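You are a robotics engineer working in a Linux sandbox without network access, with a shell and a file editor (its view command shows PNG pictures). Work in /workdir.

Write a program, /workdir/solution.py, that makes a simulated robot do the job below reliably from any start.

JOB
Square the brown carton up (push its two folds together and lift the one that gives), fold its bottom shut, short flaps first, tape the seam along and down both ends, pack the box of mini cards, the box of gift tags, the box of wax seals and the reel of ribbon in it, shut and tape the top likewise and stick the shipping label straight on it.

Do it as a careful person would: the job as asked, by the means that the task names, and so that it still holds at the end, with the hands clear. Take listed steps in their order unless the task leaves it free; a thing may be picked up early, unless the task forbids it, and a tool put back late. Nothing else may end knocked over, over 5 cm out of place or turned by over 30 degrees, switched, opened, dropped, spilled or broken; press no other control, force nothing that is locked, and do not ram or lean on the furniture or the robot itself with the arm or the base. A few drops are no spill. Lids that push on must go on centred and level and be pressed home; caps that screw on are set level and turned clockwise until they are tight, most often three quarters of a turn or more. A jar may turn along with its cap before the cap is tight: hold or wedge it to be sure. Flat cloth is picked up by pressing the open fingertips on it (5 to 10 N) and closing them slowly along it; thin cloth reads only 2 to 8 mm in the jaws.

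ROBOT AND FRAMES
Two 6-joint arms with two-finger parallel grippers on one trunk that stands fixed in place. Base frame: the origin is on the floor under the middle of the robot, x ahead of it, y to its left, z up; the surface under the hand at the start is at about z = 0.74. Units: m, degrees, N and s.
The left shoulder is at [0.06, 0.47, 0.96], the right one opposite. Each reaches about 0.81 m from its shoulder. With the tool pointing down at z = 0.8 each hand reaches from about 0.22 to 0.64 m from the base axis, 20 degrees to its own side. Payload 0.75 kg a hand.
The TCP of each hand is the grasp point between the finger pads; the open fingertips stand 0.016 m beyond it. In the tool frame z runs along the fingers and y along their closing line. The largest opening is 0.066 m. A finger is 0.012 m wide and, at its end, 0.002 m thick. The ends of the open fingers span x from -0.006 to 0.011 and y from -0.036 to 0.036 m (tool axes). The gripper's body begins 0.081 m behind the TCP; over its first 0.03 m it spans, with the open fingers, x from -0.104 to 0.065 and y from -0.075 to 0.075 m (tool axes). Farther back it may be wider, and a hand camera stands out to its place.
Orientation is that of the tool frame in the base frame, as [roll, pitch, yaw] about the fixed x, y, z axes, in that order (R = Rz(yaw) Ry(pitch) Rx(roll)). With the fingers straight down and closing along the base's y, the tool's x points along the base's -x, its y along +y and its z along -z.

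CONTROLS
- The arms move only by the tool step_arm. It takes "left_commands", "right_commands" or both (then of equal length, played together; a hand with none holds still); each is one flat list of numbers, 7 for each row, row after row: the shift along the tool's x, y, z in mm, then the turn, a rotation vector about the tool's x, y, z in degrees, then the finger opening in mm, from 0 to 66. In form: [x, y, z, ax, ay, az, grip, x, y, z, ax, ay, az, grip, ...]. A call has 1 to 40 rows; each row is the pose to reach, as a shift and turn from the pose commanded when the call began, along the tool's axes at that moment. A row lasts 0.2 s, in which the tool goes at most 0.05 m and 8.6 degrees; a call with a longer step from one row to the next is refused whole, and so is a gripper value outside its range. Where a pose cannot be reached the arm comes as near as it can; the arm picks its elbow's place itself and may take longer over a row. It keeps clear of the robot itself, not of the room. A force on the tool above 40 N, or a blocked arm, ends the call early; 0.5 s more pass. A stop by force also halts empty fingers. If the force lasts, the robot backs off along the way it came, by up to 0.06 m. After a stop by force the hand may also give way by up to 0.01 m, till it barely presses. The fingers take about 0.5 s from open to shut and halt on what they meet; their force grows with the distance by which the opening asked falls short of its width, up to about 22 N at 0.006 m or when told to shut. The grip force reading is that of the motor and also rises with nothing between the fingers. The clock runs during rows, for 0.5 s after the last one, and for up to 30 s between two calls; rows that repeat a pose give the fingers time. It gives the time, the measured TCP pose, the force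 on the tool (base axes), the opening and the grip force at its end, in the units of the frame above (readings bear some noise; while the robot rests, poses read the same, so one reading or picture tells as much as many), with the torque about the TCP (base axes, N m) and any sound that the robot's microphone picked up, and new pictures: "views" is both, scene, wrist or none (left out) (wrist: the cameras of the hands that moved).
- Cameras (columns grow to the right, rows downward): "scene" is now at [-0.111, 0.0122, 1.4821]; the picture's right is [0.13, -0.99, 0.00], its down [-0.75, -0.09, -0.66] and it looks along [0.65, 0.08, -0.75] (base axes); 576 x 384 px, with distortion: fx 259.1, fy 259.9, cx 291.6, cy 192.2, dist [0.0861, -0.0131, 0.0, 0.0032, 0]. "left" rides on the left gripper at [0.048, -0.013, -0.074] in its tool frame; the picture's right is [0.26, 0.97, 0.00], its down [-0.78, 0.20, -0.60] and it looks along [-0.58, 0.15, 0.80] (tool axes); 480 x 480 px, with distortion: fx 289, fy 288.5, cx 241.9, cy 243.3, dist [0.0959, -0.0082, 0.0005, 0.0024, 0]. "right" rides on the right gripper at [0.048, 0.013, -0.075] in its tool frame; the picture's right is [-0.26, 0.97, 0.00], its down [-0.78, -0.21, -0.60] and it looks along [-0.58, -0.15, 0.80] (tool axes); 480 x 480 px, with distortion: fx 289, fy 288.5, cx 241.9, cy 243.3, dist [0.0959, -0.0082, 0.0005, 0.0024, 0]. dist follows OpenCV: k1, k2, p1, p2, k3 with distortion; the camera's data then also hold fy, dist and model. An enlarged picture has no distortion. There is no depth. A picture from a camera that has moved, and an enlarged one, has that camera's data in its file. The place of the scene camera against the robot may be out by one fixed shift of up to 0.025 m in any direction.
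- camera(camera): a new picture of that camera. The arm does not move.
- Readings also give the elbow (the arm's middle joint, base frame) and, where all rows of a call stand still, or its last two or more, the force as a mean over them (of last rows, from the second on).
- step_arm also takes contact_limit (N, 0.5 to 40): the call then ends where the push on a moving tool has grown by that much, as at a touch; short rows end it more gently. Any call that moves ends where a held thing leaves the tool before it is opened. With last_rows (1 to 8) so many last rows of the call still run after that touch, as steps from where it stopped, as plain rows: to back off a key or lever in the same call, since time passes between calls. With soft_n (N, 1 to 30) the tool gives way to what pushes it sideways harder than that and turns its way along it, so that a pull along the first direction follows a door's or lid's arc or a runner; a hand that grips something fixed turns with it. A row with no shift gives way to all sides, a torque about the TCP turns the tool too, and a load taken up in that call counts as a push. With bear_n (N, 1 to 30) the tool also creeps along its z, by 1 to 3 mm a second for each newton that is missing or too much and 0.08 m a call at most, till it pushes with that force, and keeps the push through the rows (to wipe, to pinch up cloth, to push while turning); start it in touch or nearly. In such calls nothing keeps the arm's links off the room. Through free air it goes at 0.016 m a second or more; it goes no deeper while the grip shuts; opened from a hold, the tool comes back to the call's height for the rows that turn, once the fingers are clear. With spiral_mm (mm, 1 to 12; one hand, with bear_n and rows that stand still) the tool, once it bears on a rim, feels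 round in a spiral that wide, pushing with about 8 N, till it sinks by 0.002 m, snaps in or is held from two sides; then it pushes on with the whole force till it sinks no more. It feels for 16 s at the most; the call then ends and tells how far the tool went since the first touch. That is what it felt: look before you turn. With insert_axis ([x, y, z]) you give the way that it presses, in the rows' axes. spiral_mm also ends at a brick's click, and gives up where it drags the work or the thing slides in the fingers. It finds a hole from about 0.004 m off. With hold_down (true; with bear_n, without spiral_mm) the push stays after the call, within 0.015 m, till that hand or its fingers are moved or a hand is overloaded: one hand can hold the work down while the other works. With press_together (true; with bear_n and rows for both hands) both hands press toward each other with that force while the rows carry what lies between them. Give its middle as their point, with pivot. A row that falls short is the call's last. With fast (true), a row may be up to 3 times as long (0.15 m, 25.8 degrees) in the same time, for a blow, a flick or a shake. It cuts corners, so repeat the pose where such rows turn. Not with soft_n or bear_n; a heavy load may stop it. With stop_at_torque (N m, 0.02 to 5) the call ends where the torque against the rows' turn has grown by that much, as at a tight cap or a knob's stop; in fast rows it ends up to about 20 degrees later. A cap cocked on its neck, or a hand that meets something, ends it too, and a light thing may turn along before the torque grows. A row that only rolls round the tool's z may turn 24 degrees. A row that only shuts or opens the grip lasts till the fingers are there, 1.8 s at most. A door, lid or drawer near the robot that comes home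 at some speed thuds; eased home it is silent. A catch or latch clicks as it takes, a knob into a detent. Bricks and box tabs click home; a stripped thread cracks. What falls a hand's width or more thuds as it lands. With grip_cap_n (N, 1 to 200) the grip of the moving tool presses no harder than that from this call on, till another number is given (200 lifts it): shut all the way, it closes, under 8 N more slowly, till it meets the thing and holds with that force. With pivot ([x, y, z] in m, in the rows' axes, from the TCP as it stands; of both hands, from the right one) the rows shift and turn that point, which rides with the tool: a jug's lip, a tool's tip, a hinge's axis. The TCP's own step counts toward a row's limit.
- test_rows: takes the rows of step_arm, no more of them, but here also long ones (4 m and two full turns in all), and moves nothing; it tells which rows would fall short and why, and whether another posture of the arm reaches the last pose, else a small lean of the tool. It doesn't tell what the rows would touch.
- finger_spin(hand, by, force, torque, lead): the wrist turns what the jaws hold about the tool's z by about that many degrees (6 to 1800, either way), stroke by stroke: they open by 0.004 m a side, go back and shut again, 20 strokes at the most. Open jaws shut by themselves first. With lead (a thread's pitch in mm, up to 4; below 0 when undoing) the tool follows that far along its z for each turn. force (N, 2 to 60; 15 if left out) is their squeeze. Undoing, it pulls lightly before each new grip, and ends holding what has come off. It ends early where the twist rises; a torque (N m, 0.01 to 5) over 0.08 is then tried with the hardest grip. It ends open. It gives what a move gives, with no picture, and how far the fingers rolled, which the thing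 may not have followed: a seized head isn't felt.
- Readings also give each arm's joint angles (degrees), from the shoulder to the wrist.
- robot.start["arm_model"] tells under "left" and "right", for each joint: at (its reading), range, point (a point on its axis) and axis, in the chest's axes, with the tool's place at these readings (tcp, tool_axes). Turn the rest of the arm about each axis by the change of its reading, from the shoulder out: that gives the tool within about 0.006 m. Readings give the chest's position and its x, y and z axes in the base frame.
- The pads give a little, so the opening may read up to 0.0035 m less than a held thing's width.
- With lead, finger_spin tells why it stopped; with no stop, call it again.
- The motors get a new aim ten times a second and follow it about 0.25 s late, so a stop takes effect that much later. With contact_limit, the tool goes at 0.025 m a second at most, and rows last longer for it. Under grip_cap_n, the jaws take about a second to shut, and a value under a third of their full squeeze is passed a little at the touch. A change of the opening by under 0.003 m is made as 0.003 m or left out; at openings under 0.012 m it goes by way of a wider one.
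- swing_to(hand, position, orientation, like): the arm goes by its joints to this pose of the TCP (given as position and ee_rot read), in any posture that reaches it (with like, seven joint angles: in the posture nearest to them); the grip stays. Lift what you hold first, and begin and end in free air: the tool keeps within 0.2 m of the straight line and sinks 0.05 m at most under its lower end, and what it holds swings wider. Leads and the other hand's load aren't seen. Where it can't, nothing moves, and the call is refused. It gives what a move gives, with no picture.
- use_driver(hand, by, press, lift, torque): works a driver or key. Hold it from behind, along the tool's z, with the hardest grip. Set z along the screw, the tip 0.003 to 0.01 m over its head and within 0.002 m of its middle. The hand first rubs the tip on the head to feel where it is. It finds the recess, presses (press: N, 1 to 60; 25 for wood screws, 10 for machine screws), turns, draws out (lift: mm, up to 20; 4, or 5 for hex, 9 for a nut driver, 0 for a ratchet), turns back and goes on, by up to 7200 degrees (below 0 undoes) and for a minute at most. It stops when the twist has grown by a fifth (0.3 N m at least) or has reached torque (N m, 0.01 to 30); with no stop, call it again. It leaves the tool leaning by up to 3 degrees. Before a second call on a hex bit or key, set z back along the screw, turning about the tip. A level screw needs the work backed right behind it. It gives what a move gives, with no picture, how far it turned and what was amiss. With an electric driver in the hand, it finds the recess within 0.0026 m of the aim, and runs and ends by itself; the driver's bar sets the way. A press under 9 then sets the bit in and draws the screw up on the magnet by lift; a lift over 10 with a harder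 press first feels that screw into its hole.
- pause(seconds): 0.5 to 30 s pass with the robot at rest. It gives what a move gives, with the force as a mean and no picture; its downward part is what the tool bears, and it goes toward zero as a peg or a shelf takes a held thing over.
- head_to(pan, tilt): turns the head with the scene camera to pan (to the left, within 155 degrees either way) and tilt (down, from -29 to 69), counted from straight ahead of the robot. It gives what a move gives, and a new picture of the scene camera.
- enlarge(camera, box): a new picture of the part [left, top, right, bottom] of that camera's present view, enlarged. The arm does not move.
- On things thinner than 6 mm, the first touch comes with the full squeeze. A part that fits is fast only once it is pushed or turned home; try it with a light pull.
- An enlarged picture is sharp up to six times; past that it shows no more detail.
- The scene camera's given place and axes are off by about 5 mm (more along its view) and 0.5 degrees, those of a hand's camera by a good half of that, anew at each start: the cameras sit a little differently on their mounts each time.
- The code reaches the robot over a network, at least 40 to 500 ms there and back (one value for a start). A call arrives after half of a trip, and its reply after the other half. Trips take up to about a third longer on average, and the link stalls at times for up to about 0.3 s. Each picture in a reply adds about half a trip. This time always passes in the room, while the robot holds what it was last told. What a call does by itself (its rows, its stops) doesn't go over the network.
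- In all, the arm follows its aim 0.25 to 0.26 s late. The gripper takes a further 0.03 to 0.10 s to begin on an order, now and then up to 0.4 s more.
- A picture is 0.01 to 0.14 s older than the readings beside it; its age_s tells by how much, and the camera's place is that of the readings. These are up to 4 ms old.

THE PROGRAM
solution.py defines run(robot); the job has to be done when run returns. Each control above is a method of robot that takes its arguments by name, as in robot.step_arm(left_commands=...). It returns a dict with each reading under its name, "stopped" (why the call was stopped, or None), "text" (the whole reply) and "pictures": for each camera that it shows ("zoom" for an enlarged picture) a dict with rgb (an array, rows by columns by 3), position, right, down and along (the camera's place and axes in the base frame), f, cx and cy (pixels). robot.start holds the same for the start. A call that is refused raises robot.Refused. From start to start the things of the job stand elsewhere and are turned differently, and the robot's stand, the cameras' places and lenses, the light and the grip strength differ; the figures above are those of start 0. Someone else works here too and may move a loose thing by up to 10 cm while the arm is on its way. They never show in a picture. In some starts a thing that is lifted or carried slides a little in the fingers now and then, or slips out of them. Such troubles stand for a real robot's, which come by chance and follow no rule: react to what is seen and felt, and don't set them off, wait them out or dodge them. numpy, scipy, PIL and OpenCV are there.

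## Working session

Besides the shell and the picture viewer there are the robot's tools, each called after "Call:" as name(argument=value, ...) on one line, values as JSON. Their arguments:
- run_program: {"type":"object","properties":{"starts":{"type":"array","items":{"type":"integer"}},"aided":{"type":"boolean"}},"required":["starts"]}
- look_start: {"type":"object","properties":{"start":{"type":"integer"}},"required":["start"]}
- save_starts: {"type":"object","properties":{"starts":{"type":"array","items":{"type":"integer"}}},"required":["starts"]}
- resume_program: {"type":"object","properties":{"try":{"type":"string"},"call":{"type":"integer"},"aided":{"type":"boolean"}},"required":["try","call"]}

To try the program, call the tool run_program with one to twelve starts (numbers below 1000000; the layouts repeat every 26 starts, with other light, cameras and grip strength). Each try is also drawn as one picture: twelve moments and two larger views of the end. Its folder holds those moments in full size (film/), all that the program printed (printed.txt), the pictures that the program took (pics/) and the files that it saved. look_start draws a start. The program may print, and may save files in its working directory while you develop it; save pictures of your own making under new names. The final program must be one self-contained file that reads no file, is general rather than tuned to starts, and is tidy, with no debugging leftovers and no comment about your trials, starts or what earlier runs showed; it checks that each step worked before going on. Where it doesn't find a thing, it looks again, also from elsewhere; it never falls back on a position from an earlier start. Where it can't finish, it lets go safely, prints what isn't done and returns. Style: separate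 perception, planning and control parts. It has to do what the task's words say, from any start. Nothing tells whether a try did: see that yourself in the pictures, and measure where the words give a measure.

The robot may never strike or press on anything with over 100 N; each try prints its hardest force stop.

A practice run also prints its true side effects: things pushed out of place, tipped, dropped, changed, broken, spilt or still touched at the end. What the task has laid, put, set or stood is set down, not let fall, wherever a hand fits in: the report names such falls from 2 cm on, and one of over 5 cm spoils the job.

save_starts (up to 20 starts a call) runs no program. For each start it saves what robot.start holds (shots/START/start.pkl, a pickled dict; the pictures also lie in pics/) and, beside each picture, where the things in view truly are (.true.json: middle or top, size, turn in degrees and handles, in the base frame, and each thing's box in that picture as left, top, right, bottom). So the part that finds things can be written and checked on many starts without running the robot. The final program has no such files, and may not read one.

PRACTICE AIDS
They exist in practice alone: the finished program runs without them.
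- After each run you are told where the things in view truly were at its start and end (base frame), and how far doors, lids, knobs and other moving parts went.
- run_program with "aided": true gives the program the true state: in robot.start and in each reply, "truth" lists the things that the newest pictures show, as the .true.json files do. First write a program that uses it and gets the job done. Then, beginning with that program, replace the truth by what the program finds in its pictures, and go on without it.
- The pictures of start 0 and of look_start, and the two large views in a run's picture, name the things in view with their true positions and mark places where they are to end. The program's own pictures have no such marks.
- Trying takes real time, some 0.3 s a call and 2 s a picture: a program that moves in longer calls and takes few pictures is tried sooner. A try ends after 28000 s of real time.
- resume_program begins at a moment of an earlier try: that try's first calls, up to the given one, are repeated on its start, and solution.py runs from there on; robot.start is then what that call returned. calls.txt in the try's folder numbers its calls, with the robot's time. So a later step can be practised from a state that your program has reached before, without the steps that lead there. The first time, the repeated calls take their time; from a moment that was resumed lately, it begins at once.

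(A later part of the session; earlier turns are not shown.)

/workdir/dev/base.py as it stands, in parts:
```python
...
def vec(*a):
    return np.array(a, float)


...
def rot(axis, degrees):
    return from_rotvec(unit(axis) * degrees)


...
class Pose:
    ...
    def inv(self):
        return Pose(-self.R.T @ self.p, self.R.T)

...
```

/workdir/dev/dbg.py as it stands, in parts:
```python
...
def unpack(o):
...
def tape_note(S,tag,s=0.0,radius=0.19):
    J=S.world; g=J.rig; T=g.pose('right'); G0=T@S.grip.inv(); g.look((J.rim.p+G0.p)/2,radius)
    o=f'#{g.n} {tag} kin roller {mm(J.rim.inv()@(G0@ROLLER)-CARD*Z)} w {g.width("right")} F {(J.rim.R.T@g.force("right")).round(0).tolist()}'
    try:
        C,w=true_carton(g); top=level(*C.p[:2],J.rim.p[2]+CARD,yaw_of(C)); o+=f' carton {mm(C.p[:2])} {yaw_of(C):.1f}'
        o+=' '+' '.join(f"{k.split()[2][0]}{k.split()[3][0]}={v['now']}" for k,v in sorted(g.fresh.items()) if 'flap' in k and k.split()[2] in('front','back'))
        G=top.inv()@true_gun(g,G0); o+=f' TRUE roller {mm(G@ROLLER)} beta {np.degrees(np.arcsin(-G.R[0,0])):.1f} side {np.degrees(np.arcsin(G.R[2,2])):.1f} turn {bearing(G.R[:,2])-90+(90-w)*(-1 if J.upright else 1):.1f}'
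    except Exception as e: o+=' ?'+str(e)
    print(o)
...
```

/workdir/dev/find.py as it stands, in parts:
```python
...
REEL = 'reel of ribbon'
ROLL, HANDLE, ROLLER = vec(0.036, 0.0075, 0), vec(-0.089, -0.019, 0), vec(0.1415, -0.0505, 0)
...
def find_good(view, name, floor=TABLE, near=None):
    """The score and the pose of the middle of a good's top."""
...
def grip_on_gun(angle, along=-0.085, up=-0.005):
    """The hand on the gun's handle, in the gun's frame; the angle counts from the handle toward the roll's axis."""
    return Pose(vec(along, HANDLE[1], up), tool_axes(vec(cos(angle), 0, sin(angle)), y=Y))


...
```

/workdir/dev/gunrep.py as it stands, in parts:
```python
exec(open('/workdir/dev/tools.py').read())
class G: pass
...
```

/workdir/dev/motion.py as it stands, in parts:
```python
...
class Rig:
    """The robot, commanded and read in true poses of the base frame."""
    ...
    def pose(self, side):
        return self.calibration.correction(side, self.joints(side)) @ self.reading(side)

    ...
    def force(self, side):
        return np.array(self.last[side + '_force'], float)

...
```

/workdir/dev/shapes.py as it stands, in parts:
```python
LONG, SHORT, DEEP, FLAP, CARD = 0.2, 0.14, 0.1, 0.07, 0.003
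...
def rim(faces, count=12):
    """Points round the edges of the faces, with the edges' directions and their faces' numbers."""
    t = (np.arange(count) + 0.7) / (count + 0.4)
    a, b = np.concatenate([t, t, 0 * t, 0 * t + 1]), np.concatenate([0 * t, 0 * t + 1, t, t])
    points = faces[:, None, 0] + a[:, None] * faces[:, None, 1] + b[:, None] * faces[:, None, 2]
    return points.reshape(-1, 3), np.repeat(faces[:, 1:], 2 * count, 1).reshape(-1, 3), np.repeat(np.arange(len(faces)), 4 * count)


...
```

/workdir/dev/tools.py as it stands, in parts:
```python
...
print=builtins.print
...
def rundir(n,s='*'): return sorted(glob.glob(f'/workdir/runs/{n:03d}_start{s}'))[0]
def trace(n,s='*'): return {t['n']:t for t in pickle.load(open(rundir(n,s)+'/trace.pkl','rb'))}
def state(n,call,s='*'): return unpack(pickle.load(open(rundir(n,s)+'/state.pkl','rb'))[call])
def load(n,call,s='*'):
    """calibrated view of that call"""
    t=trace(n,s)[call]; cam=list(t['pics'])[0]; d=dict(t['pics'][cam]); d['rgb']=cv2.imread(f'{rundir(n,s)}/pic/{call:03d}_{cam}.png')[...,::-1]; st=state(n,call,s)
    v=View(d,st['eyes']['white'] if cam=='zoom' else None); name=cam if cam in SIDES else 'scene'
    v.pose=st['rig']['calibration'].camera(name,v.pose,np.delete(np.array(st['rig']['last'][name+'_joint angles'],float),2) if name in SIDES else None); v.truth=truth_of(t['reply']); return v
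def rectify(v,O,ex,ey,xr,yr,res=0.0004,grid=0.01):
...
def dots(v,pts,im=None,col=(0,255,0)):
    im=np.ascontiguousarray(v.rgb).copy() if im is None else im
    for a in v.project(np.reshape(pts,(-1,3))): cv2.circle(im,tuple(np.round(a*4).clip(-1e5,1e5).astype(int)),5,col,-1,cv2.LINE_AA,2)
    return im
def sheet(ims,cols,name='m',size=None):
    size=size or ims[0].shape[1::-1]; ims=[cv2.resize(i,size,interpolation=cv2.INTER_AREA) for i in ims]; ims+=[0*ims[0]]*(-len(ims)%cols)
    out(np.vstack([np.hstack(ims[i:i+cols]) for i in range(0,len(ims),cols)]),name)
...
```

```bash
cd /workdir && for s in 56 57 58 59 60 62 63 64 65; do echo "-- $s"; grep -E " down kin| leg |heard" runs/096_start$s/log.txt | sed -E 's/ carton \[[^]]*\] [-0-9.]+//; s/ [bf][bt]=[-0-9.]+//g; s/step_arm stopped=None//; s/kin roller//; s/heard: //' | tr '\n' ' ' | sed 's/ leg \([0-9.]*\)/ LEG \1\n/g' | cut -c1-230; done
```

```text
-- 56
#261 down  [108.0, 2.2, -29.4] w 0.0224 F [6.0, -1.0, 1.0] TRUE roller [118.6, -1.0, -51.3] beta 63.2 side 1.0 turn 2.5   #262  ['snap'] #279 LEG 58.0
 
-- 57
#280 down  [104.9, -1.2, -29.3] w 0.0228 F [8.0, 2.0, 2.0] TRUE roller [118.1, 4.1, -58.4] beta 61.4 side 0.0 turn 0.3   #282  ['snap'] #298 LEG 58.0
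   #575  ['snap, rip']   #588  ['snap, rip'] #589 down  [107.4, 1.0, -35.6] w 0.0228 F [10.0, 2.0, 2.0] TRUE roller [118.8, 7.6, -66.0] beta 60.9 side 0.0 turn -1.2   #591  ['snap'] #607 LEG 88.0
 
-- 58
#424 down  [108.2, 0.0, -36.9] w 0.0229 F [3.0, -4.0, 1.0] TRUE roller [118.1, -3.3, -64.2] beta 62.2 side -1.0 turn 1.2   #426  ['snap'] #441 LEG 56.0
   #693  ['snap, rip']   #696  ['snap, rip']   #706  ['snap, rip'] #707 down  [107.1, 0.2, -41.8] w 0.0229 F [9.0, 3.0, 1.0] TRUE roller [118.1, 3.9, -67.9] beta 62.0 side -1.0 turn -0.3   #709  ['snap'] #726 LEG 88.0
 
-- 59
#258 down  [103.2, -2.3, -29.5] w 0.0224 F [7.0, 1.0, 1.0] TRUE roller [119.2, 6.3, -57.4] beta 62.6 side 0.0 turn 0.6   #259  ['snap'] #276 LEG 6.0
 #330 down  [103.8, -1.4, -33.4] w 0.0224 F [5.0, -2.0, 1.0] TRUE roller [118.4, 10.0, -60.3] beta 62.6 side 0.0 turn -0.3   #332  ['snap'] #348 LEG 6.0
 
-- 60
#263 down  [107.1, 0.1, -27.4] w 0.0226 F [9.0, 2.0, 2.0] TRUE roller [119.9, 6.0, -54.3] beta 62.1 side 0.0 turn 0.6   #265  ['snap'] #281 LEG 56.0
   #567  ['snap, rip'] #583 down  [106.1, 1.8, -42.0] w 0.0226 F [10.0, 3.0, 1.0] TRUE roller [117.4, 15.3, -67.9] beta 62.1 side 0.0 turn -2.3   #585  ['snap'] #601 LEG 88.0
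 
-- 62
  #208  ['snap, rip'] #219 down  [105.0, 0.2, -31.0] w 0.0236 F [8.0, 2.0, 1.0] TRUE roller [120.3, -14.4, -67.9] beta 59.8 side 0.0 turn 5.1   #221  ['snap'] #238 LEG 6.0
   #282  ['snap, rip'] #293 down  [103.1, -0.5, -28.6] w 0.0229 F [7.0, 2.0, 1.0] TRUE roller [118.0, 9.2, -56.1] beta 62.7 side 0.0 turn -1.6   #295  ['snap'] #312 LEG 58.0
   #595  ['snap, rip']   #607  ['rip, snap, rip'] #609 down  [101.4, -0.3, -28.7] w 0.026 F [7.0, 0.0, 1.0] TRUE roller [121.8, -21.5, -84.5] beta 53.6 side 7.0 turn 13.8   #611  ['snap'] #628 LEG 88.0
 
-- 63
#249 down  [103.9, -2.6, -28.7] w 0.0227 F [7.0, -0.0, 1.0] TRUE roller [118.9, 5.5, -55.3] beta 62.6 side -1.0 turn -0.8   #251  ['snap'] #266 LEG 58.0
 #608 down  [104.6, 1.2, -26.1] w 0.0227 F [7.0, 1.0, 1.0] TRUE roller [117.4, 15.0, -51.7] beta 62.8 side 1.0 turn -1.3   #610  ['snap'] #626 LEG 40.0
 
-- 64
#225 down  [105.1, -4.5, -31.9] w 0.0226 F [8.0, -1.0, 2.0] TRUE roller [119.3, 4.3, -57.4] beta 61.8 side 1.0 turn -0.4   #227  ['snap'] #244 LEG 58.0
   #585  ['snap, rip']   #598  ['snap, rip'] #599 down  [104.2, 1.0, -39.1] w 0.0228 F [6.0, -2.0, 1.0] TRUE roller [117.7, 10.2, -64.2] beta 61.3 side 1.0 turn -0.3   #601  ['snap'] #616 LEG 88.0
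 
-- 65
#251 down  [106.5, -2.9, -32.2] w 0.0226 F [9.0, 2.0, 2.0] TRUE roller [119.1, 7.3, -59.1] beta 62.6 side 0.0 turn -0.6   #253  ['snap'] #269 LEG 56.0
 #561 down  [106.0, 0.3, -29.6] w 0.0228 F [12.0, 2.0, 2.0] TRUE roller [116.6, 11.9, -56.7] beta 62.1 side 1.0 turn -1.0   #562  ['snap, rip']   #563  ['snap'] #579 LEG 88.0
 
```

```bash
cd /workdir && cat > /tmp/a.py <<'EOF'
exec(open('/workdir/dev/tools.py').read())
import re
ims=[]
for s,k in ((59,0),(59,1),(62,0),(62,1),(62,2),(63,1),(58,1),(57,1)):
    L=open(rundir(96,s)+'/log.txt').read(); c=int(re.findall(r'#(\d+) leg',L)[k])
    T=trace(96,s); cam=max(n for n,t in T.items() if n<=c and t['name']=='camera'); z=max(n for n,t in T.items() if n<=c and t['name']=='enlarge')
    v=load(96,cam,s); rim=state(96,cam,s)['job']['rim']
    a=rectify(v,rim@vec(LONG/2+CARD,0,0),rim.R[:,1],Z,(-0.085,0.085),(-0.12,0.03),0.0008,0)
    w=load(96,z,s)
    b=rectify(w,rim@vec(0,0,CARD),rim.R[:,0],rim.R[:,1],(-0.19,0.12),(-0.075,0.075),0.0008,0)
    im=np.hstack([cv2.resize(b,(388,188)),cv2.resize(a,(212,188))]); cv2.putText(im,f'{s}:{c}',(2,12),0,0.45,(255,0,0)); ims.append(im)
sheet(ims,2)
EOF
python3 /tmp/a.py
```

```text
(no output)
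```

View /workdir/out/m.png

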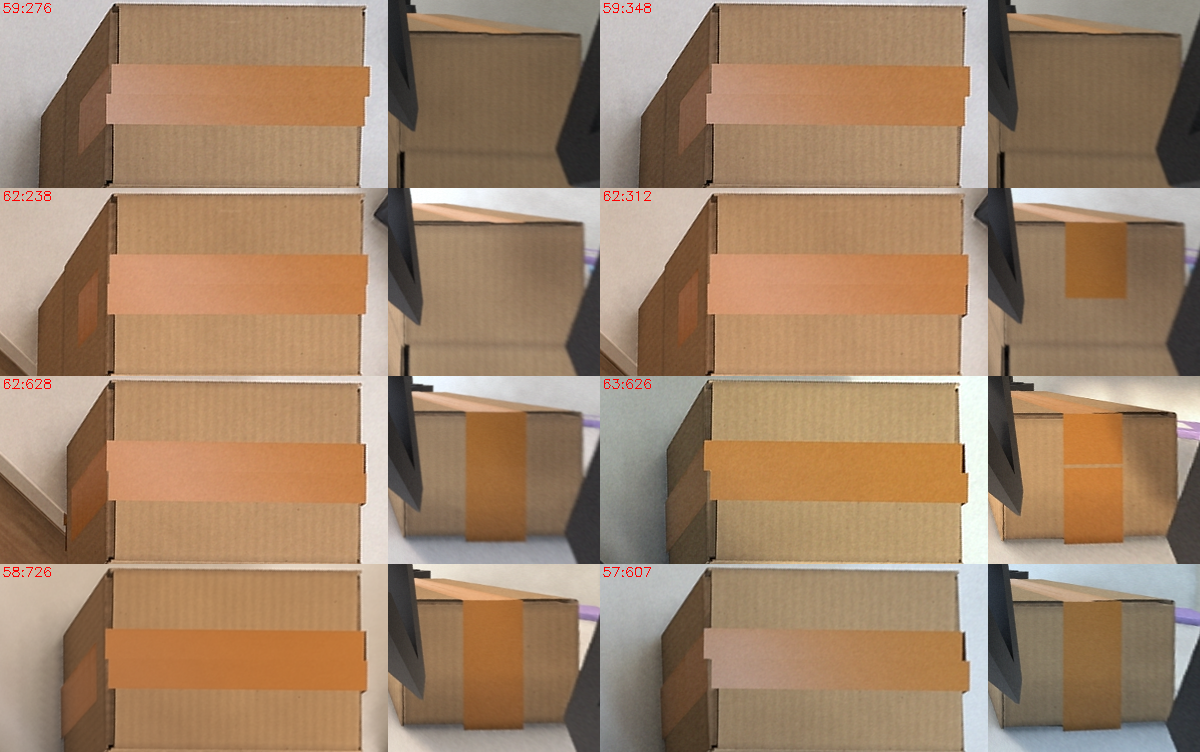

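```bash
cd /workdir && cat > /tmp/seq.py <<'EOF'
exec(open('/workdir/dev/tools.py').read())
import re
def seq(n,s,k,lo=0,hi=99):
    L=open(rundir(n,s)+'/log.txt').read(); c0=int(re.findall(r'#(\d+) in 8',L)[k]); c1=int(re.findall(r'#(\d+) down kin',L)[k])
    G=[(int(a),[float(x) for x in b.split()]) for a,b in re.findall(r'#(\d+) grip \S+ \[([^\]]*)\]',L)]; grip=grip_on_gun(*[g for c,g in G if c<c0][-1])
    T=trace(n,s); S=pickle.load(open(rundir(n,s)+'/state.pkl','rb')); o=[]
    for c in range(c0-1,c1+3):
        t=T[c]
        if t['name']!='step_arm' or 'right_commands' not in t['args']: continue
        st=unpack(S[c]); rim=st['job']['rim']; g=Rig.__new__(Rig); g.__dict__.update(st['rig'])
        goal=rim.inv()@(g.goal('right')@grip.inv()); now=rim.inv()@(g.pose('right')@grip.inv())
        heard=' '.join(l[7:] for l in t['reply']['text'].split('\n') if 'heard' in l)
        F=rim.R.T@g.force('right')
        o.append(f"{c} to({1000*(goal@ROLLER)[0]:.0f},{1000*(goal@ROLLER)[2]-3:.0f}) at({1000*(now@ROLLER)[0]:.0f},{1000*(now@ROLLER)[2]-3:.0f}) b{np.degrees(np.arcsin(-now.R[0,0])):.0f} F{F[0]:.0f},{F[2]:.0f} {heard}")
    print(s,k,' | '.join(o[lo:hi]))
if __name__=='__main__':
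    for s,k in ((57,0),(57,1),(58,1),(62,0),(59,0),(64,1),(65,1)): seq(96,s,k)
EOF
python3 /tmp/seq.py; grep -hE " (in [0-9]+|top) kin" runs/096_start{57,58,62,64}/log.txt | sed -E 's/ carton \[[^]]*\] [-0-9.]+//; s/ [bf][bt]=[-0-9.]+//g; s/kin roller//' | cut -c1-140
```

```text
57 0 264 to(-72,-49) at(-96,-46) b-4 F9,-12  | 266 to(-72,-23) at(-95,-22) b-5 F8,-15 rip | 267 to(-72,-5) at(-95,-3) b-5 F11,-16 rip | 268 to(-88,21) at(-91,27) b3 F9,-17  | 269 to(-82,-10) at(-85,14) b4 F-9,14 rip | 270 to(-50,-10) at(-57,14) b4 F-8,13 rip | 274 to(100,-10) at(92,15) b4 F-2,12 rip, rip, rip, rip | 275 to(104,16) at(102,23) b4 F-0,-16  | 276 to(127,1) at(128,9) b70 F3,1  | 277 to(126,-18) at(126,-9) b71 F4,1  | 278 to(94,-18) at(105,-15) b70 F21,-8 rip | 279 to(94,-36) at(105,-29) b69 F8,2  | 281 to(100,-48) at(104,-39) b29 F10,-0  | 282 to(160,80) at(159,89) b4 F-3,-20 snap
57 1 573 to(-72,-49) at(-94,-53) b-5 F9,-9 rip | 575 to(-72,-23) at(-94,-29) b-5 F-3,-14 snap, rip | 576 to(-72,-5) at(-94,-11) b-5 F-1,-14  | 577 to(-88,21) at(-91,17) b3 F4,-14  | 578 to(-82,-10) at(-85,13) b4 F-8,12 rip | 579 to(-50,-10) at(-59,13) b5 F-9,12 rip | 583 to(100,-10) at(92,13) b4 F-3,12 rip, rip, rip, rip, rip | 584 to(104,16) at(103,23) b4 F0,-13  | 585 to(128,8) at(126,9) b70 F-6,-1  | 586 to(126,-18) at(125,-15) b70 F4,1  | 587 to(94,-18) at(108,-22) b69 F24,-10 rip | 588 to(94,-36) at(107,-36) b69 F10,2 snap, rip | 590 to(100,-48) at(109,-44) b28 F12,-1 rip | 591 to(160,80) at(159,78) b4 F-0,-14 snap
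58 1 691 to(-72,-49) at(-94,-57) b-5 F9,-8 rip | 693 to(-72,-23) at(-93,-36) b-6 F-3,-15 snap, rip | 694 to(-72,-5) at(-93,-19) b-6 F-5,-14 rip | 695 to(-88,21) at(-96,12) b4 F-1,-13  | 696 to(-82,-10) at(-87,13) b4 F-8,15 snap, rip | 697 to(-50,-10) at(-62,13) b5 F-10,14 rip | 701 to(100,-10) at(90,13) b4 F-4,13 rip, rip, rip, rip, rip | 702 to(104,16) at(100,23) b3 F1,-14  | 703 to(127,1) at(123,-2) b70 F3,0  | 704 to(126,-18) at(122,-21) b70 F3,1  | 705 to(94,-18) at(107,-27) b69 F23,-11 rip | 706 to(94,-36) at(107,-42) b69 F9,1 snap, rip | 708 to(100,-48) at(113,-48) b27 F12,-2 rip | 709 to(160,80) at(157,75) b4 F0,-14 snap
62 0 199 to(-72,-49) at(-92,-48) b-5 F9,-13  | 201 to(-72,-23) at(-91,-22) b-5 F10,-15  | 202 to(-120,-30) at(-119,-31) b-1 F-17,5  | 203 to(-57,-44) at(-84,-44) b-8 F4,-8  | 205 to(-57,-18) at(-78,-18) b-9 F9,-15 rip | 206 to(-57,-0) at(-78,1) b-9 F11,-17  | 207 to(-88,21) at(-90,27) b3 F11,-18  | 208 to(-82,-10) at(-84,17) b4 F-8,14 snap, rip | 209 to(-50,-10) at(-57,17) b5 F-8,14 rip | 213 to(100,-10) at(93,17) b5 F-3,13 rip, rip, rip, rip, rip | 214 to(104,16) at(103,22) b4 F-1,-16  | 215 to(128,8) at(130,13) b70 F3,1  | 216 to(126,-18) at(128,-11) b70 F2,1  | 217 to(94,-18) at(106,-17) b70 F21,-8  | 218 to(94,-36) at(105,-31) b70 F8,1  | 220 to(100,-48) at(108,-41) b29 F10,-1  | 221 to(160,80) at(161,87) b4 F-2,-22 snap
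59 0 242 to(-72,-49) at(-99,-47) b-3 F9,-11 rip | 244 to(-72,-23) at(-99,-21) b-4 F7,-14 rip | 245 to(-72,-5) at(-99,-3) b-4 F8,-16 rip | 246 to(-88,21) at(-91,27) b4 F9,-16  | 247 to(-82,-10) at(-83,11) b4 F-8,11 rip | 248 to(-50,-10) at(-55,11) b4 F-9,11 rip | 252 to(100,-10) at(101,9) b4 F-1,1 rip, rip, rip, rip | 253 to(104,16) at(103,23) b4 F0,-15  | 254 to(128,8) at(129,16) b71 F1,1  | 255 to(126,-18) at(127,-9) b71 F2,1  | 256 to(94,-18) at(104,-13) b71 F19,-8  | 257 to(94,-36) at(103,-29) b70 F7,1  | 259 to(100,-48) at(101,-41) b29 F8,-2 snap | 260 to(160,80) at(159,88) b5 F-1,-20 
64 1 583 to(-72,-49) at(-97,-54) b-5 F9,-8 rip | 585 to(-72,-23) at(-93,-30) b-6 F-5,-13 snap, rip | 586 to(-72,-5) at(-93,-12) b-6 F-3,-13  | 587 to(-88,21) at(-92,15) b3 F-1,-13  | 588 to(-82,-10) at(-88,11) b4 F-7,13 rip | 589 to(-50,-10) at(-60,11) b4 F-10,11 rip | 593 to(100,-10) at(89,10) b4 F-4,12 rip, rip, rip, rip, rip | 594 to(104,16) at(100,20) b3 F1,-12  | 595 to(128,8) at(122,5) b70 F-6,-0  | 596 to(126,-18) at(121,-18) b70 F3,0  | 597 to(94,-18) at(105,-24) b69 F21,-10 rip | 598 to(94,-36) at(104,-39) b69 F6,1 snap, rip | 600 to(100,-48) at(109,-47) b27 F12,-2 rip | 601 to(160,80) at(156,77) b4 F2,-14 snap
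65 1 545 to(-72,-49) at(-98,-46) b-5 F9,-8 rip | 547 to(-72,-23) at(-95,-25) b-5 F-5,-14 rip | 548 to(-72,-5) at(-95,-7) b-5 F-2,-14  | 549 to(-88,21) at(-93,23) b3 F3,-13  | 550 to(-82,-10) at(-89,15) b4 F-9,10 rip | 551 to(-50,-10) at(-61,14) b5 F-9,10 rip | 555 to(100,-10) at(90,14) b4 F-2,4 rip, rip, rip, rip, rip | 556 to(104,16) at(97,29) b4 F0,-14  | 557 to(127,1) at(122,11) b70 F2,1  | 558 to(126,-18) at(122,-8) b70 F3,0  | 559 to(94,-18) at(108,-15) b69 F24,-9 rip | 560 to(94,-36) at(106,-30) b69 F12,2 rip | 562 to(100,-48) at(103,-39) b28 F11,-2 snap, rip | 563 to(160,80) at(155,84) b4 F1,-14 snap
#265 in 8  [-96.0, -3.9, -46.3] w 0.0228 F [9.0, -16.0, -12.0] TRUE roller [-112.5, 6.0, -52.4] beta 0.4 side -0.0 turn -1.7
#271 top  [-56.5, 1.1, 14.4] w 0.0217 F [-8.0, 14.0, 13.0] TRUE roller [-48.4, 4.4, 10.9] beta 2.6 side 1.0 turn 4.7
#574 in 8  [-93.8, -3.9, -52.9] w 0.0228 F [9.0, -16.0, -9.0] TRUE roller [-110.1, -1.8, -58.7] beta -0.9 side -1.0 turn -4.9
#580 top  [-58.8, 3.1, 12.9] w 0.0217 F [-9.0, 14.0, 12.0] TRUE roller [-54.0, 6.1, 9.1] beta 3.1 side 1.0 turn -1.1
#409 in 8  [-94.9, -5.0, -49.9] w 0.0227 F [8.0, -14.0, -11.0] TRUE roller [-111.0, -4.2, -56.9] beta -0.1 side -1.0 turn 2.5
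#415 top  [-58.3, 1.5, 15.1] w 0.0218 F [-9.0, 14.0, 15.0] TRUE roller [-55.2, -8.0, 10.8] beta 4.0 side 0.0 turn 1.7
#692 in 8  [-93.8, -5.9, -56.7] w 0.0227 F [9.0, -16.0, -8.0] TRUE roller [-110.7, -8.9, -62.0] beta -0.5 side -1.0 turn -1.6
#698 top  [-61.8, 6.8, 12.8] w 0.0218 F [-10.0, 13.0, 14.0] TRUE roller [-56.6, -0.7, 9.1] beta 3.0 side 1.0 turn 0.0
#200 in 8  [-91.8, -0.7, -47.7] w 0.0232 F [9.0, -17.0, -13.0] TRUE roller [-111.0, 2.4, -51.0] beta -0.0 side -0.0 turn -1.3
#204 in 12  [-83.7, -2.1, -44.3] w 0.0242 F [4.0, -9.0, -8.0] TRUE roller [-111.7, -2.6, -53.2] beta -0.9 side -1.0 turn -2.2
#210 top  [-57.4, 4.6, 17.1] w 0.0217 F [-8.0, 15.0, 14.0] TRUE roller [-52.2, -13.7, 10.7] beta 2.9 side -2.0 turn 0.4
#278 in 8  [-91.7, -1.4, -46.6] w 0.0232 F [11.0, -18.0, -14.0] TRUE roller [-109.2, 6.1, -48.6] beta -0.4 side -0.0 turn 0.6
#284 top  [-55.3, 2.6, 11.1] w 0.0217 F [-10.0, 16.0, 13.0] TRUE roller [-52.2, 0.8, 10.2] beta 3.4 side 0.0 turn -0.3
#590 in 8  [-94.4, -3.7, -46.2] w 0.0229 F [10.0, -16.0, -10.0] TRUE roller [-113.1, 1.6, -57.1] beta -0.4 side -0.0 turn -0.3
#594 in 12  [-87.8, -3.8, -42.9] w 0.0236 F [9.0, -15.0, -9.0] TRUE roller [-111.5, -0.3, -58.4] beta -2.2 side -0.0 turn -0.6
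#600 top  [-62.9, 5.5, 21.8] w 0.0217 F [-9.0, 13.0, 12.0] TRUE roller [-59.2, -12.3, 8.9] beta 3.4 side -2.0 turn -2.1
#210 in 8  [-99.4, -6.3, -48.7] w 0.0223 F [8.0, -14.0, -12.0] TRUE roller [-112.5, -0.5, -52.8] beta -1.3 side -0.0 turn -0.4
#216 top  [-59.0, -1.9, 12.7] w 0.0217 F [-9.0, 14.0, 14.0] TRUE roller [-57.9, 2.8, 11.2] beta 3.7 side 2.0 turn 4.0
#584 in 8  [-97.4, -4.8, -53.9] w 0.0223 F [9.0, -13.0, -8.0] TRUE roller [-110.3, -4.6, -57.5] beta -2.2 side -0.0 turn -2.2
#590 top  [-59.9, 3.5, 11.0] w 0.0217 F [-10.0, 11.0, 11.0] TRUE roller [-58.5, -0.0, 9.2] beta 2.8 side 1.0 turn -1.0
```

```bash
cd /workdir && cat > /tmp/near.py <<'EOF'
exec(open('/workdir/dev/tools.py').read())
import re,sys
n=int(sys.argv[1]); ims=[]
for s in map(int,sys.argv[2:]):
    L=open(rundir(n,s)+'/log.txt').read(); T=trace(n,s)
    for c in map(int,re.findall(r'#(\d+) leg',L)):
        z=max(k for k,t in T.items() if k<=c and t['name']=='enlarge'); J=state(n,c-1,s)['job']; rim=J['rim']
        w=load(n,z,s); ey=rot(Z,90-J['corner'])@rim.R[:,1]
        im=rectify(w,rim@vec(-LONG/2-CARD,0,0),-ey,Z,(-0.05,0.05),(-0.11,0.02),0.0007,0)
        im=np.uint8(np.clip(im*(110/np.median(im[60:150].mean(2))),0,255))
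        cv2.putText(im,f'{s}:{c}',(2,12),0,0.45,(255,255,255)); ims.append(im)
sheet(ims,9)
EOF
python3 /tmp/near.py 96 56 57 58 59 60 62 63 64 65; cat > /tmp/b.py <<'EOF'
exec(open('/tmp/seq.py').read().split("if __name__")[0])
for s,k in ((56,0),(58,0),(60,0),(60,1),(62,1),(62,2),(63,0),(63,1),(64,0),(65,0)): seq(96,s,k,0,-8)
EOF
python3 /tmp/b.py
```

```text
56 0 245 to(-72,-49) at(-97,-48) b-4 F8,-10 rip | 247 to(-72,-23) at(-96,-22) b-4 F9,-14 rip | 248 to(-72,-5) at(-96,-4) b-4 F8,-15 rip | 249 to(-88,21) at(-90,26) b4 F8,-14  | 250 to(-82,-10) at(-84,12) b4 F-7,7 rip | 251 to(-50,-10) at(-57,12) b5 F-10,11 rip
58 0 408 to(-72,-49) at(-95,-50) b-5 F8,-11  | 410 to(-72,-23) at(-94,-25) b-5 F9,-14 rip | 411 to(-72,-5) at(-95,-6) b-5 F11,-16 rip | 412 to(-88,21) at(-91,24) b3 F10,-18  | 413 to(-82,-10) at(-86,15) b4 F-11,16 rip | 414 to(-50,-10) at(-58,15) b5 F-9,15 rip
60 0 247 to(-72,-49) at(-98,-47) b-4 F10,-12  | 249 to(-72,-23) at(-94,-20) b-4 F10,-16 rip | 250 to(-72,-5) at(-94,-3) b-4 F11,-17 rip | 251 to(-88,21) at(-91,27) b4 F11,-19  | 252 to(-82,-10) at(-83,15) b4 F-11,13 rip | 253 to(-50,-10) at(-56,15) b4 F-10,13 rip
60 1 565 to(-72,-49) at(-97,-59) b-4 F7,-7 rip | 567 to(-72,-23) at(-95,-37) b-5 F-4,-15 snap, rip | 568 to(-72,-5) at(-95,-19) b-5 F-5,-14 rip | 569 to(-88,21) at(-97,8) b4 F-1,-14  | 570 to(-82,-10) at(-102,-9) b6 F-11,2 rip | 571 to(-88,28) at(-93,22) b3 F8,-15  | 572 to(-82,-10) at(-89,13) b4 F-8,15 rip | 573 to(-50,-10) at(-60,13) b5 F-9,14 rip
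62 1 277 to(-72,-49) at(-92,-47) b-5 F11,-14  | 279 to(-72,-23) at(-91,-21) b-5 F11,-17 rip | 280 to(-72,-5) at(-91,-4) b-5 F12,-18  | 281 to(-88,21) at(-90,27) b4 F10,-20  | 282 to(-82,-10) at(-84,11) b4 F-9,13 snap, rip | 283 to(-50,-10) at(-55,11) b5 F-10,13 rip
62 2 589 to(-72,-49) at(-94,-46) b-5 F10,-10  | 591 to(-72,-23) at(-92,-22) b-5 F1,-14  | 592 to(-120,-30) at(-123,-30) b-0 F-16,1  | 593 to(-57,-44) at(-88,-43) b-8 F9,-9 rip | 595 to(-57,-18) at(-82,-17) b-9 F1,-13 snap, rip | 596 to(-57,-0) at(-82,1) b-9 F5,-13  | 597 to(-88,21) at(-97,22) b4 F2,-13  | 598 to(-82,-10) at(-91,22) b5 F-9,14 rip | 599 to(-50,-10) at(-63,22) b5 F-9,12 rip
63 0 233 to(-72,-49) at(-96,-47) b-4 F8,-11  | 235 to(-72,-23) at(-94,-21) b-4 F9,-15 rip | 236 to(-72,-5) at(-94,-2) b-5 F10,-16  | 237 to(-88,21) at(-92,28) b4 F8,-15 rip | 238 to(-82,-10) at(-84,11) b4 F-7,12 rip | 239 to(-50,-10) at(-57,11) b5 F-9,11 rip
63 1 592 to(-72,-49) at(-94,-46) b-4 F8,-7  | 594 to(-72,-23) at(-93,-18) b-5 F7,-12 rip | 595 to(-72,-5) at(-90,2) b-5 F11,-11  | 596 to(-88,21) at(-92,24) b4 F6,-13 rip | 597 to(-82,-10) at(-85,8) b4 F-10,8  | 598 to(-50,-10) at(-57,9) b5 F-10,8 rip
64 0 209 to(-72,-49) at(-99,-49) b-4 F8,-12  | 211 to(-72,-23) at(-96,-23) b-5 F11,-16 rip | 212 to(-72,-5) at(-96,-5) b-5 F12,-18 rip | 213 to(-88,21) at(-92,26) b3 F11,-17  | 214 to(-82,-10) at(-86,13) b4 F-10,14 rip | 215 to(-50,-10) at(-59,13) b4 F-9,14 rip
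65 0 235 to(-72,-49) at(-99,-50) b-4 F9,-12  | 237 to(-72,-23) at(-95,-24) b-5 F13,-16 rip | 238 to(-72,-5) at(-95,-5) b-5 F14,-18 rip | 239 to(-88,21) at(-92,24) b4 F11,-17  | 240 to(-82,-10) at(-87,16) b5 F-8,18 rip | 241 to(-50,-10) at(-61,16) b5 F-11,16 rip
```

View /workdir/out/m.png

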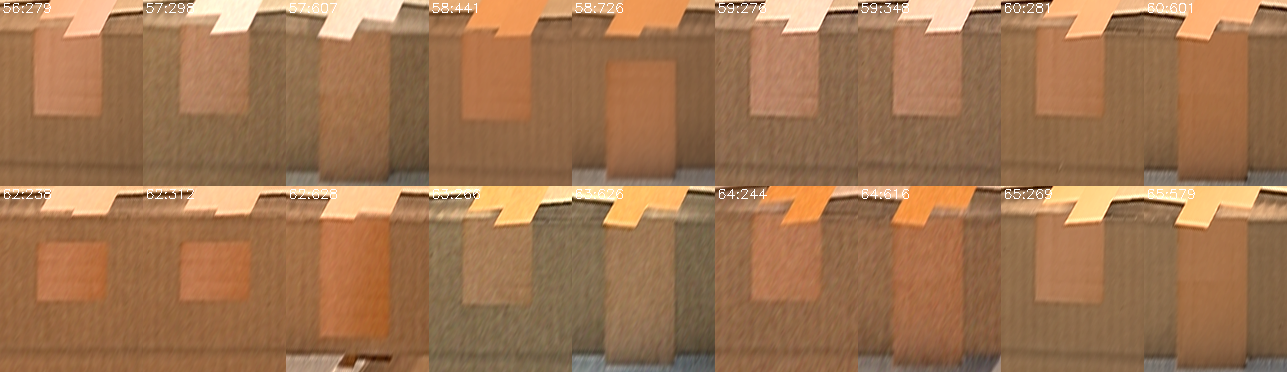

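```bash
cd /workdir && grep -E "goods|carry|drag|flat" runs/096_start56/log.txt | cut -c1-170 | head -20; sed -n '/=== turn/,/=== pack/p' runs/096_start56/log.txt | cut -c1-150 | grep -v carried; cat > /tmp/a.py <<'EOF'
exec(open('/workdir/dev/tools.py').read())
T=trace(96,56); ims=[]
for c in range(403,419):
    if T[c].get('pics'):
        v=load(96,c,56); im=dots(v,[vec(0.468,0.152,0.768)]); 
        if c>404: print(c,find_good(v,REEL,near=vec(0.5,0.1,0.74)))
        if T[c]['name']!='head_to': ims.append(cv2.resize(im,(300,300)))
sheet(ims[1:],5)
EOF
python3 /tmp/a.py; cat dev/camera.py
```

```text
#66 goods [(0.92, [0.3479, 0.1246], 70), (0.87, [0.5319, 0.0119], 71), (0.83, [0.4079, 0.2599], -23), (0.87, [0.4659, 0.1539], 0)]
#66 flat [0.3713, -0.129, -77.4653] -> [0.3713, -0.129, -77.4653] ['box of mini cards', 'box of wax seals']
#66 carry box of wax seals left [0.28, 0.4177, 0.7681]
#88 goods [(0.92, [0.3479, 0.1246], 70), (0.87, [0.5319, 0.0119], 71), (0.83, [0.2806, 0.4212], -91), (0.87, [0.4659, 0.1539], 0)]
#88 flat [0.3713, -0.129, -77.4637] -> [0.3713, -0.129, -77.4637] ['box of mini cards']
#88 carry box of mini cards left [0.37, 0.3727, 0.7721]
#112 goods [(0.84, [0.3706, 0.3766], -91), (0.87, [0.5319, 0.0119], 71), (0.83, [0.2806, 0.4212], -91), (0.87, [0.4659, 0.1539], 0)]
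#112 flat [0.3713, -0.129, -77.4668] -> [0.3713, -0.129, -77.4668] []
#112 drag box of gift tags left [0.5821, 0.1945, 0.7863]
#124 goods [(0.82, [0.3706, 0.3766], -91), (0.85, [0.5792, 0.1886], 70), (0.83, [0.2806, 0.4206], -91), (0.87, [0.4659, 0.1539], 0)]
#124 flat [0.3714, -0.1291, -77.4461] -> [0.3714, -0.1291, -77.4461] []
#418 goods [(0.71, [0.3699, 0.3766], -91), (0.88, [0.5793, 0.1886], 70), (0.82, [0.2806, 0.4206], -91), (0.3, [0.4579, 0.1652], 0)]
#418 TROUBLE the reel of ribbon is not to be seen ['<lambda>:1925', 'pack:1911', 'see_goods:1371']
#434 goods [(0.72, [0.3699, 0.3766], -91), (0.88, [0.5793, 0.1886], 70), (0.82, [0.2806, 0.4206], -91), (0.3, [0.4579, 0.1652], 0)]
#434 TROUBLE the reel of ribbon is not to be seen ['<lambda>:1925', 'pack:1911', 'see_goods:1371']
#450 goods [(0.72, [0.3706, 0.3766], -91), (0.88, [0.5793, 0.1886], 70), (0.83, [0.2806, 0.4206], -91), (0.31, [0.4579, 0.1652], 0)]
#450 TROUBLE the reel of ribbon is not to be seen ['<lambda>:1925', 'pack:1911', 'see_goods:1371']
#466 goods [(0.72, [0.3699, 0.3766], -91), (0.88, [0.5793, 0.1886], 70), (0.82, [0.2806, 0.4206], -91), (0.3, [0.4586, 0.1652], 0)]
FAILED Trouble('the reel of ribbon is not to be seen') ['run:1925', 'persist:1392', '<lambda>:1925', 'pack:1911', 'see_goods:1371']
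=== turn from call 279 t=521.5
#280 standing [0.3587, -0.038] [-47.6, 92.5, 90.2, 92.0, 89.7, 92.0] 0.68  TRUE 0.361 -0.0403 -47.8 87.5 fb=90.3 rb=90.7
#291 down centre [378.5, -7.9, 861.0] yaw -86.0 roll 180.0 dip 0.0 tips [-106.1, 3.0, -20.4] [102.2, 1.8, -21.4]
#296 standing [0.3719, -0.0048] [-87.1, 93.2, 90.1, 92.0, 89.7, 92.0] 0.66  TRUE 0.3735 -0.0073 -87.0 87.5 lb=91.1 rb=90.0
#308 down centre [383.8, -6.5, 794.5] yaw -87.1 roll -0.5 dip 1.7 tips [-103.7, -3.9, 29.0] [102.0, -5.0, 22.9]
#313 standing [0.3717, -0.0031] [-87.6, 87.6, -1.1, 0.0, 2.0, 0.2] 0.7  TRUE
#314 standing [0.3714, -0.003] [-87.7, 87.5, -1.6, -0.1, 3.8, 0.3] 0.69  TRUE
#325 down centre [360.0, -6.1, 792.0] yaw -47.8 roll -0.8 dip -0.0 tips [-107.7, -0.5, 24.1] [99.8, 0.1, 25.7]
#330 standing [0.3694, -0.0226] [-53.0, 88.3, -0.9, 1.9, 3.0, 0.4] 0.85  TRUE
#342 down centre [358.4, -4.5, 794.0] yaw -48.7 roll -0.1 dip 1.6 tips [-106.6, -3.1, 20.9] [101.3, 0.3, 22.8]
#347 standing [0.3384, 0.023] [-48.3, 88.1, -0.7, 2.4, 2.6, 0.0] 0.79  TRUE 0.3414 0.0205 -48.7 87.5
#357 standing [0.335, 0.0251] [-49.4, 88.7, -1.1, -28.9, 1.8, -30.7] 0.77 [0.77, 0.68] TRUE 0.3377 0.0233 -49.5 87.5 lt=-29.8 rt=-30.3
#358 standing [0.3349, 0.025] [-49.4, 88.7, -1.3, -27.4, 2.3, -30.6] 0.79  TRUE 0.3377 0.0233 -49.5 87.5 lt=-29.8 rt=-30.3
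#369 down centre [359.7, -5.8, 793.0] yaw -48.2 roll -0.0 dip 0.8 tips [-107.8, -2.8, 22.5] [100.5, -1.4, 24.0]
#374 standing [0.3338, 0.0357] [-50.5, 88.2, -0.1, -26.9, 1.3, -25.6] 0.68  TRUE 0.3333 0.0337 -51.1 87.5 lt=-21.9
#386 down centre [357.4, -7.5, 793.0] yaw -48.7 roll -0.1 dip 0.8 tips [-109.6, -1.1, 20.4] [99.5, 0.3, 24.5]
#391 standing [0.3511, -0.0001] [-49.0, 88.4, -0.5, -25.1, 1.8, -23.0] 0.71  TRUE
#402 standing [0.3478, -0.0013] [-49.3, 87.7, -55.2, -21.0, -54.0, -21.9] 0.76 [0.76, 0.48] TRUE
=== pack from call 402 t=735.9
405 (np.float32(0.080784544), P([0.5733 0.2113 0.768 ] z[0. 0. 1.] x[1. 0. 0.]))
406 (np.float32(0.07660616), P([0.5726 0.2106 0.768 ] z[0. 0. 1.] x[1. 0. 0.]))
409 (np.float32(0.29962897), P([0.4579 0.1652 0.768 ] z[0. 0. 1.] x[1. 0. 0.]))
413 (np.float32(0.0), P([ 0.255 -0.145  0.768] z[0. 0. 1.] x[1. 0. 0.]))
417 (np.float32(0.0), P([ 0.255 -0.145  0.768] z[0. 0. 1.] x[1. 0. 0.]))
class View:
    """A picture with its camera; light, warm and tint are its colours, counted from the table's white."""

    def __init__(self, picture, white=None):
        self.rgb = np.asarray(picture['rgb'])
        axes = np.column_stack([picture['right'], picture['down'], picture['along']])
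        self.pose = Pose(picture['position'], Rotation.from_matrix(axes).as_matrix())
        self.K = np.array([[picture['f'], 0, picture['cx']], [0, picture.get('fy', picture['f']), picture['cy']], [0, 0, 1]])
        self.dist = np.array(picture.get('dist', np.zeros(5)), float)
        r, g, b = cv2.split(np.log(cv2.GaussianBlur(self.rgb.astype(np.float32), (0, 0), 0.7) + 3))
        self.colours = np.dstack([(r + g + b) / 3, r - b, g - (r + b) / 2])
        self.white = self.table_white() if white is None else white
        self.colours -= self.white
        self.light, self.warm, self.tint = cv2.split(self.colours)

    def table_white(self):
        grid = np.stack(np.meshgrid(np.linspace(0.28, 0.7, 40), np.linspace(-0.45, 0.45, 60), [TABLE]), -1)
        seen = self.sample(self.colours, self.project(grid.reshape(-1, 3)))
        seen = seen[np.isfinite(seen[:, 0])]
        return np.median(seen[seen[:, 0] >= np.percentile(seen[:, 0], 60)], 0) if len(seen) > 20 else np.float32([5.3, 0, 0])

    @staticmethod
    def sample(image, pixels):
        px = np.asarray(pixels, np.float32)
        where = (px[..., 1].ravel(), px[..., 0].ravel())
        planes = [map_coordinates(p, where, order=1, cval=np.nan) for p in np.moveaxis(np.atleast_3d(image), 2, 0)]
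        return np.stack(planes, -1).reshape(px.shape[:-1] + image.shape[2:])

    def project(self, points):
        P = self.pose.inv() @ np.asarray(points, float)
        depth = np.maximum(P[..., 2], 1e-4)
        x, y = P[..., 0] / depth, P[..., 1] / depth
        k1, k2, p1, p2, k3 = self.dist
        r2 = np.minimum(x * x + y * y, 4.0)
        gain = 1 + r2 * (k1 + r2 * (k2 + r2 * k3))
        u = x * gain + 2 * p1 * x * y + p2 * (r2 + 2 * x * x)
        v = y * gain + p1 * (r2 + 2 * y * y) + 2 * p2 * x * y
        return np.stack([self.K[0, 0] * u + self.K[0, 2], self.K[1, 1] * v + self.K[1, 2]], -1)

    def rays(self, pixels):
        px = np.asarray(pixels, float)
        xy = cv2.undistortPoints(px.reshape(-1, 1, 2), self.K, self.dist).reshape(-1, 2)
        d = np.column_stack([xy, np.ones(len(xy))]) @ self.pose.R.T
        return (d / np.linalg.norm(d, axis=1, keepdims=True)).reshape(px.shape[:-1] + (3,))

    def on_plane(self, pixels, point, normal=Z):
        d = self.rays(pixels)
        return self.pose.p + d * (((point - self.pose.p) @ normal) / (d @ normal))[..., None]

    def at_height(self, pixels, z):
        return self.on_plane(pixels, z * Z)

    def scale(self, points):
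        """Pixels to the metre at these points."""
        return self.K[0, 0] / np.maximum((np.asarray(points) - self.pose.p) @ self.pose.R[:, 2], 0.02)


def card_like(colours):
    """How much each colour looks like brown card or the tape on it, from 0 to 1."""
    light, warm, tint = np.moveaxis(np.nan_to_num(colours), -1, 0)
    return ramp(warm, 0.12, 0.40) * ramp(np.abs(tint - 0.03), 0.16, 0.10) * ramp(light, -2.0, -1.6)


def table_like(colours):
    light, warm, tint = np.moveaxis(np.nan_to_num(colours, nan=-2), -1, 0)
    return ramp(np.abs(warm), 0.25, 0.12) * ramp(np.abs(tint), 0.12, 0.06) * ramp(light, -0.7, -0.4)


def hue_like(colours, hue, strength):
    """How much each colour is of this hue (degrees; red-brown 0, green 90, blue 180) and at least about this strong."""
    light, warm, tint = np.moveaxis(np.nan_to_num(colours), -1, 0)
    off = np.abs(wrap(np.degrees(np.arctan2(1.155 * tint, warm)) - hue))
    return ramp(np.hypot(warm, 1.155 * tint), 0.5 * strength, 1.5 * strength) * ramp(off, 24, 14) * ramp(light, -2.2, -1.8)
```

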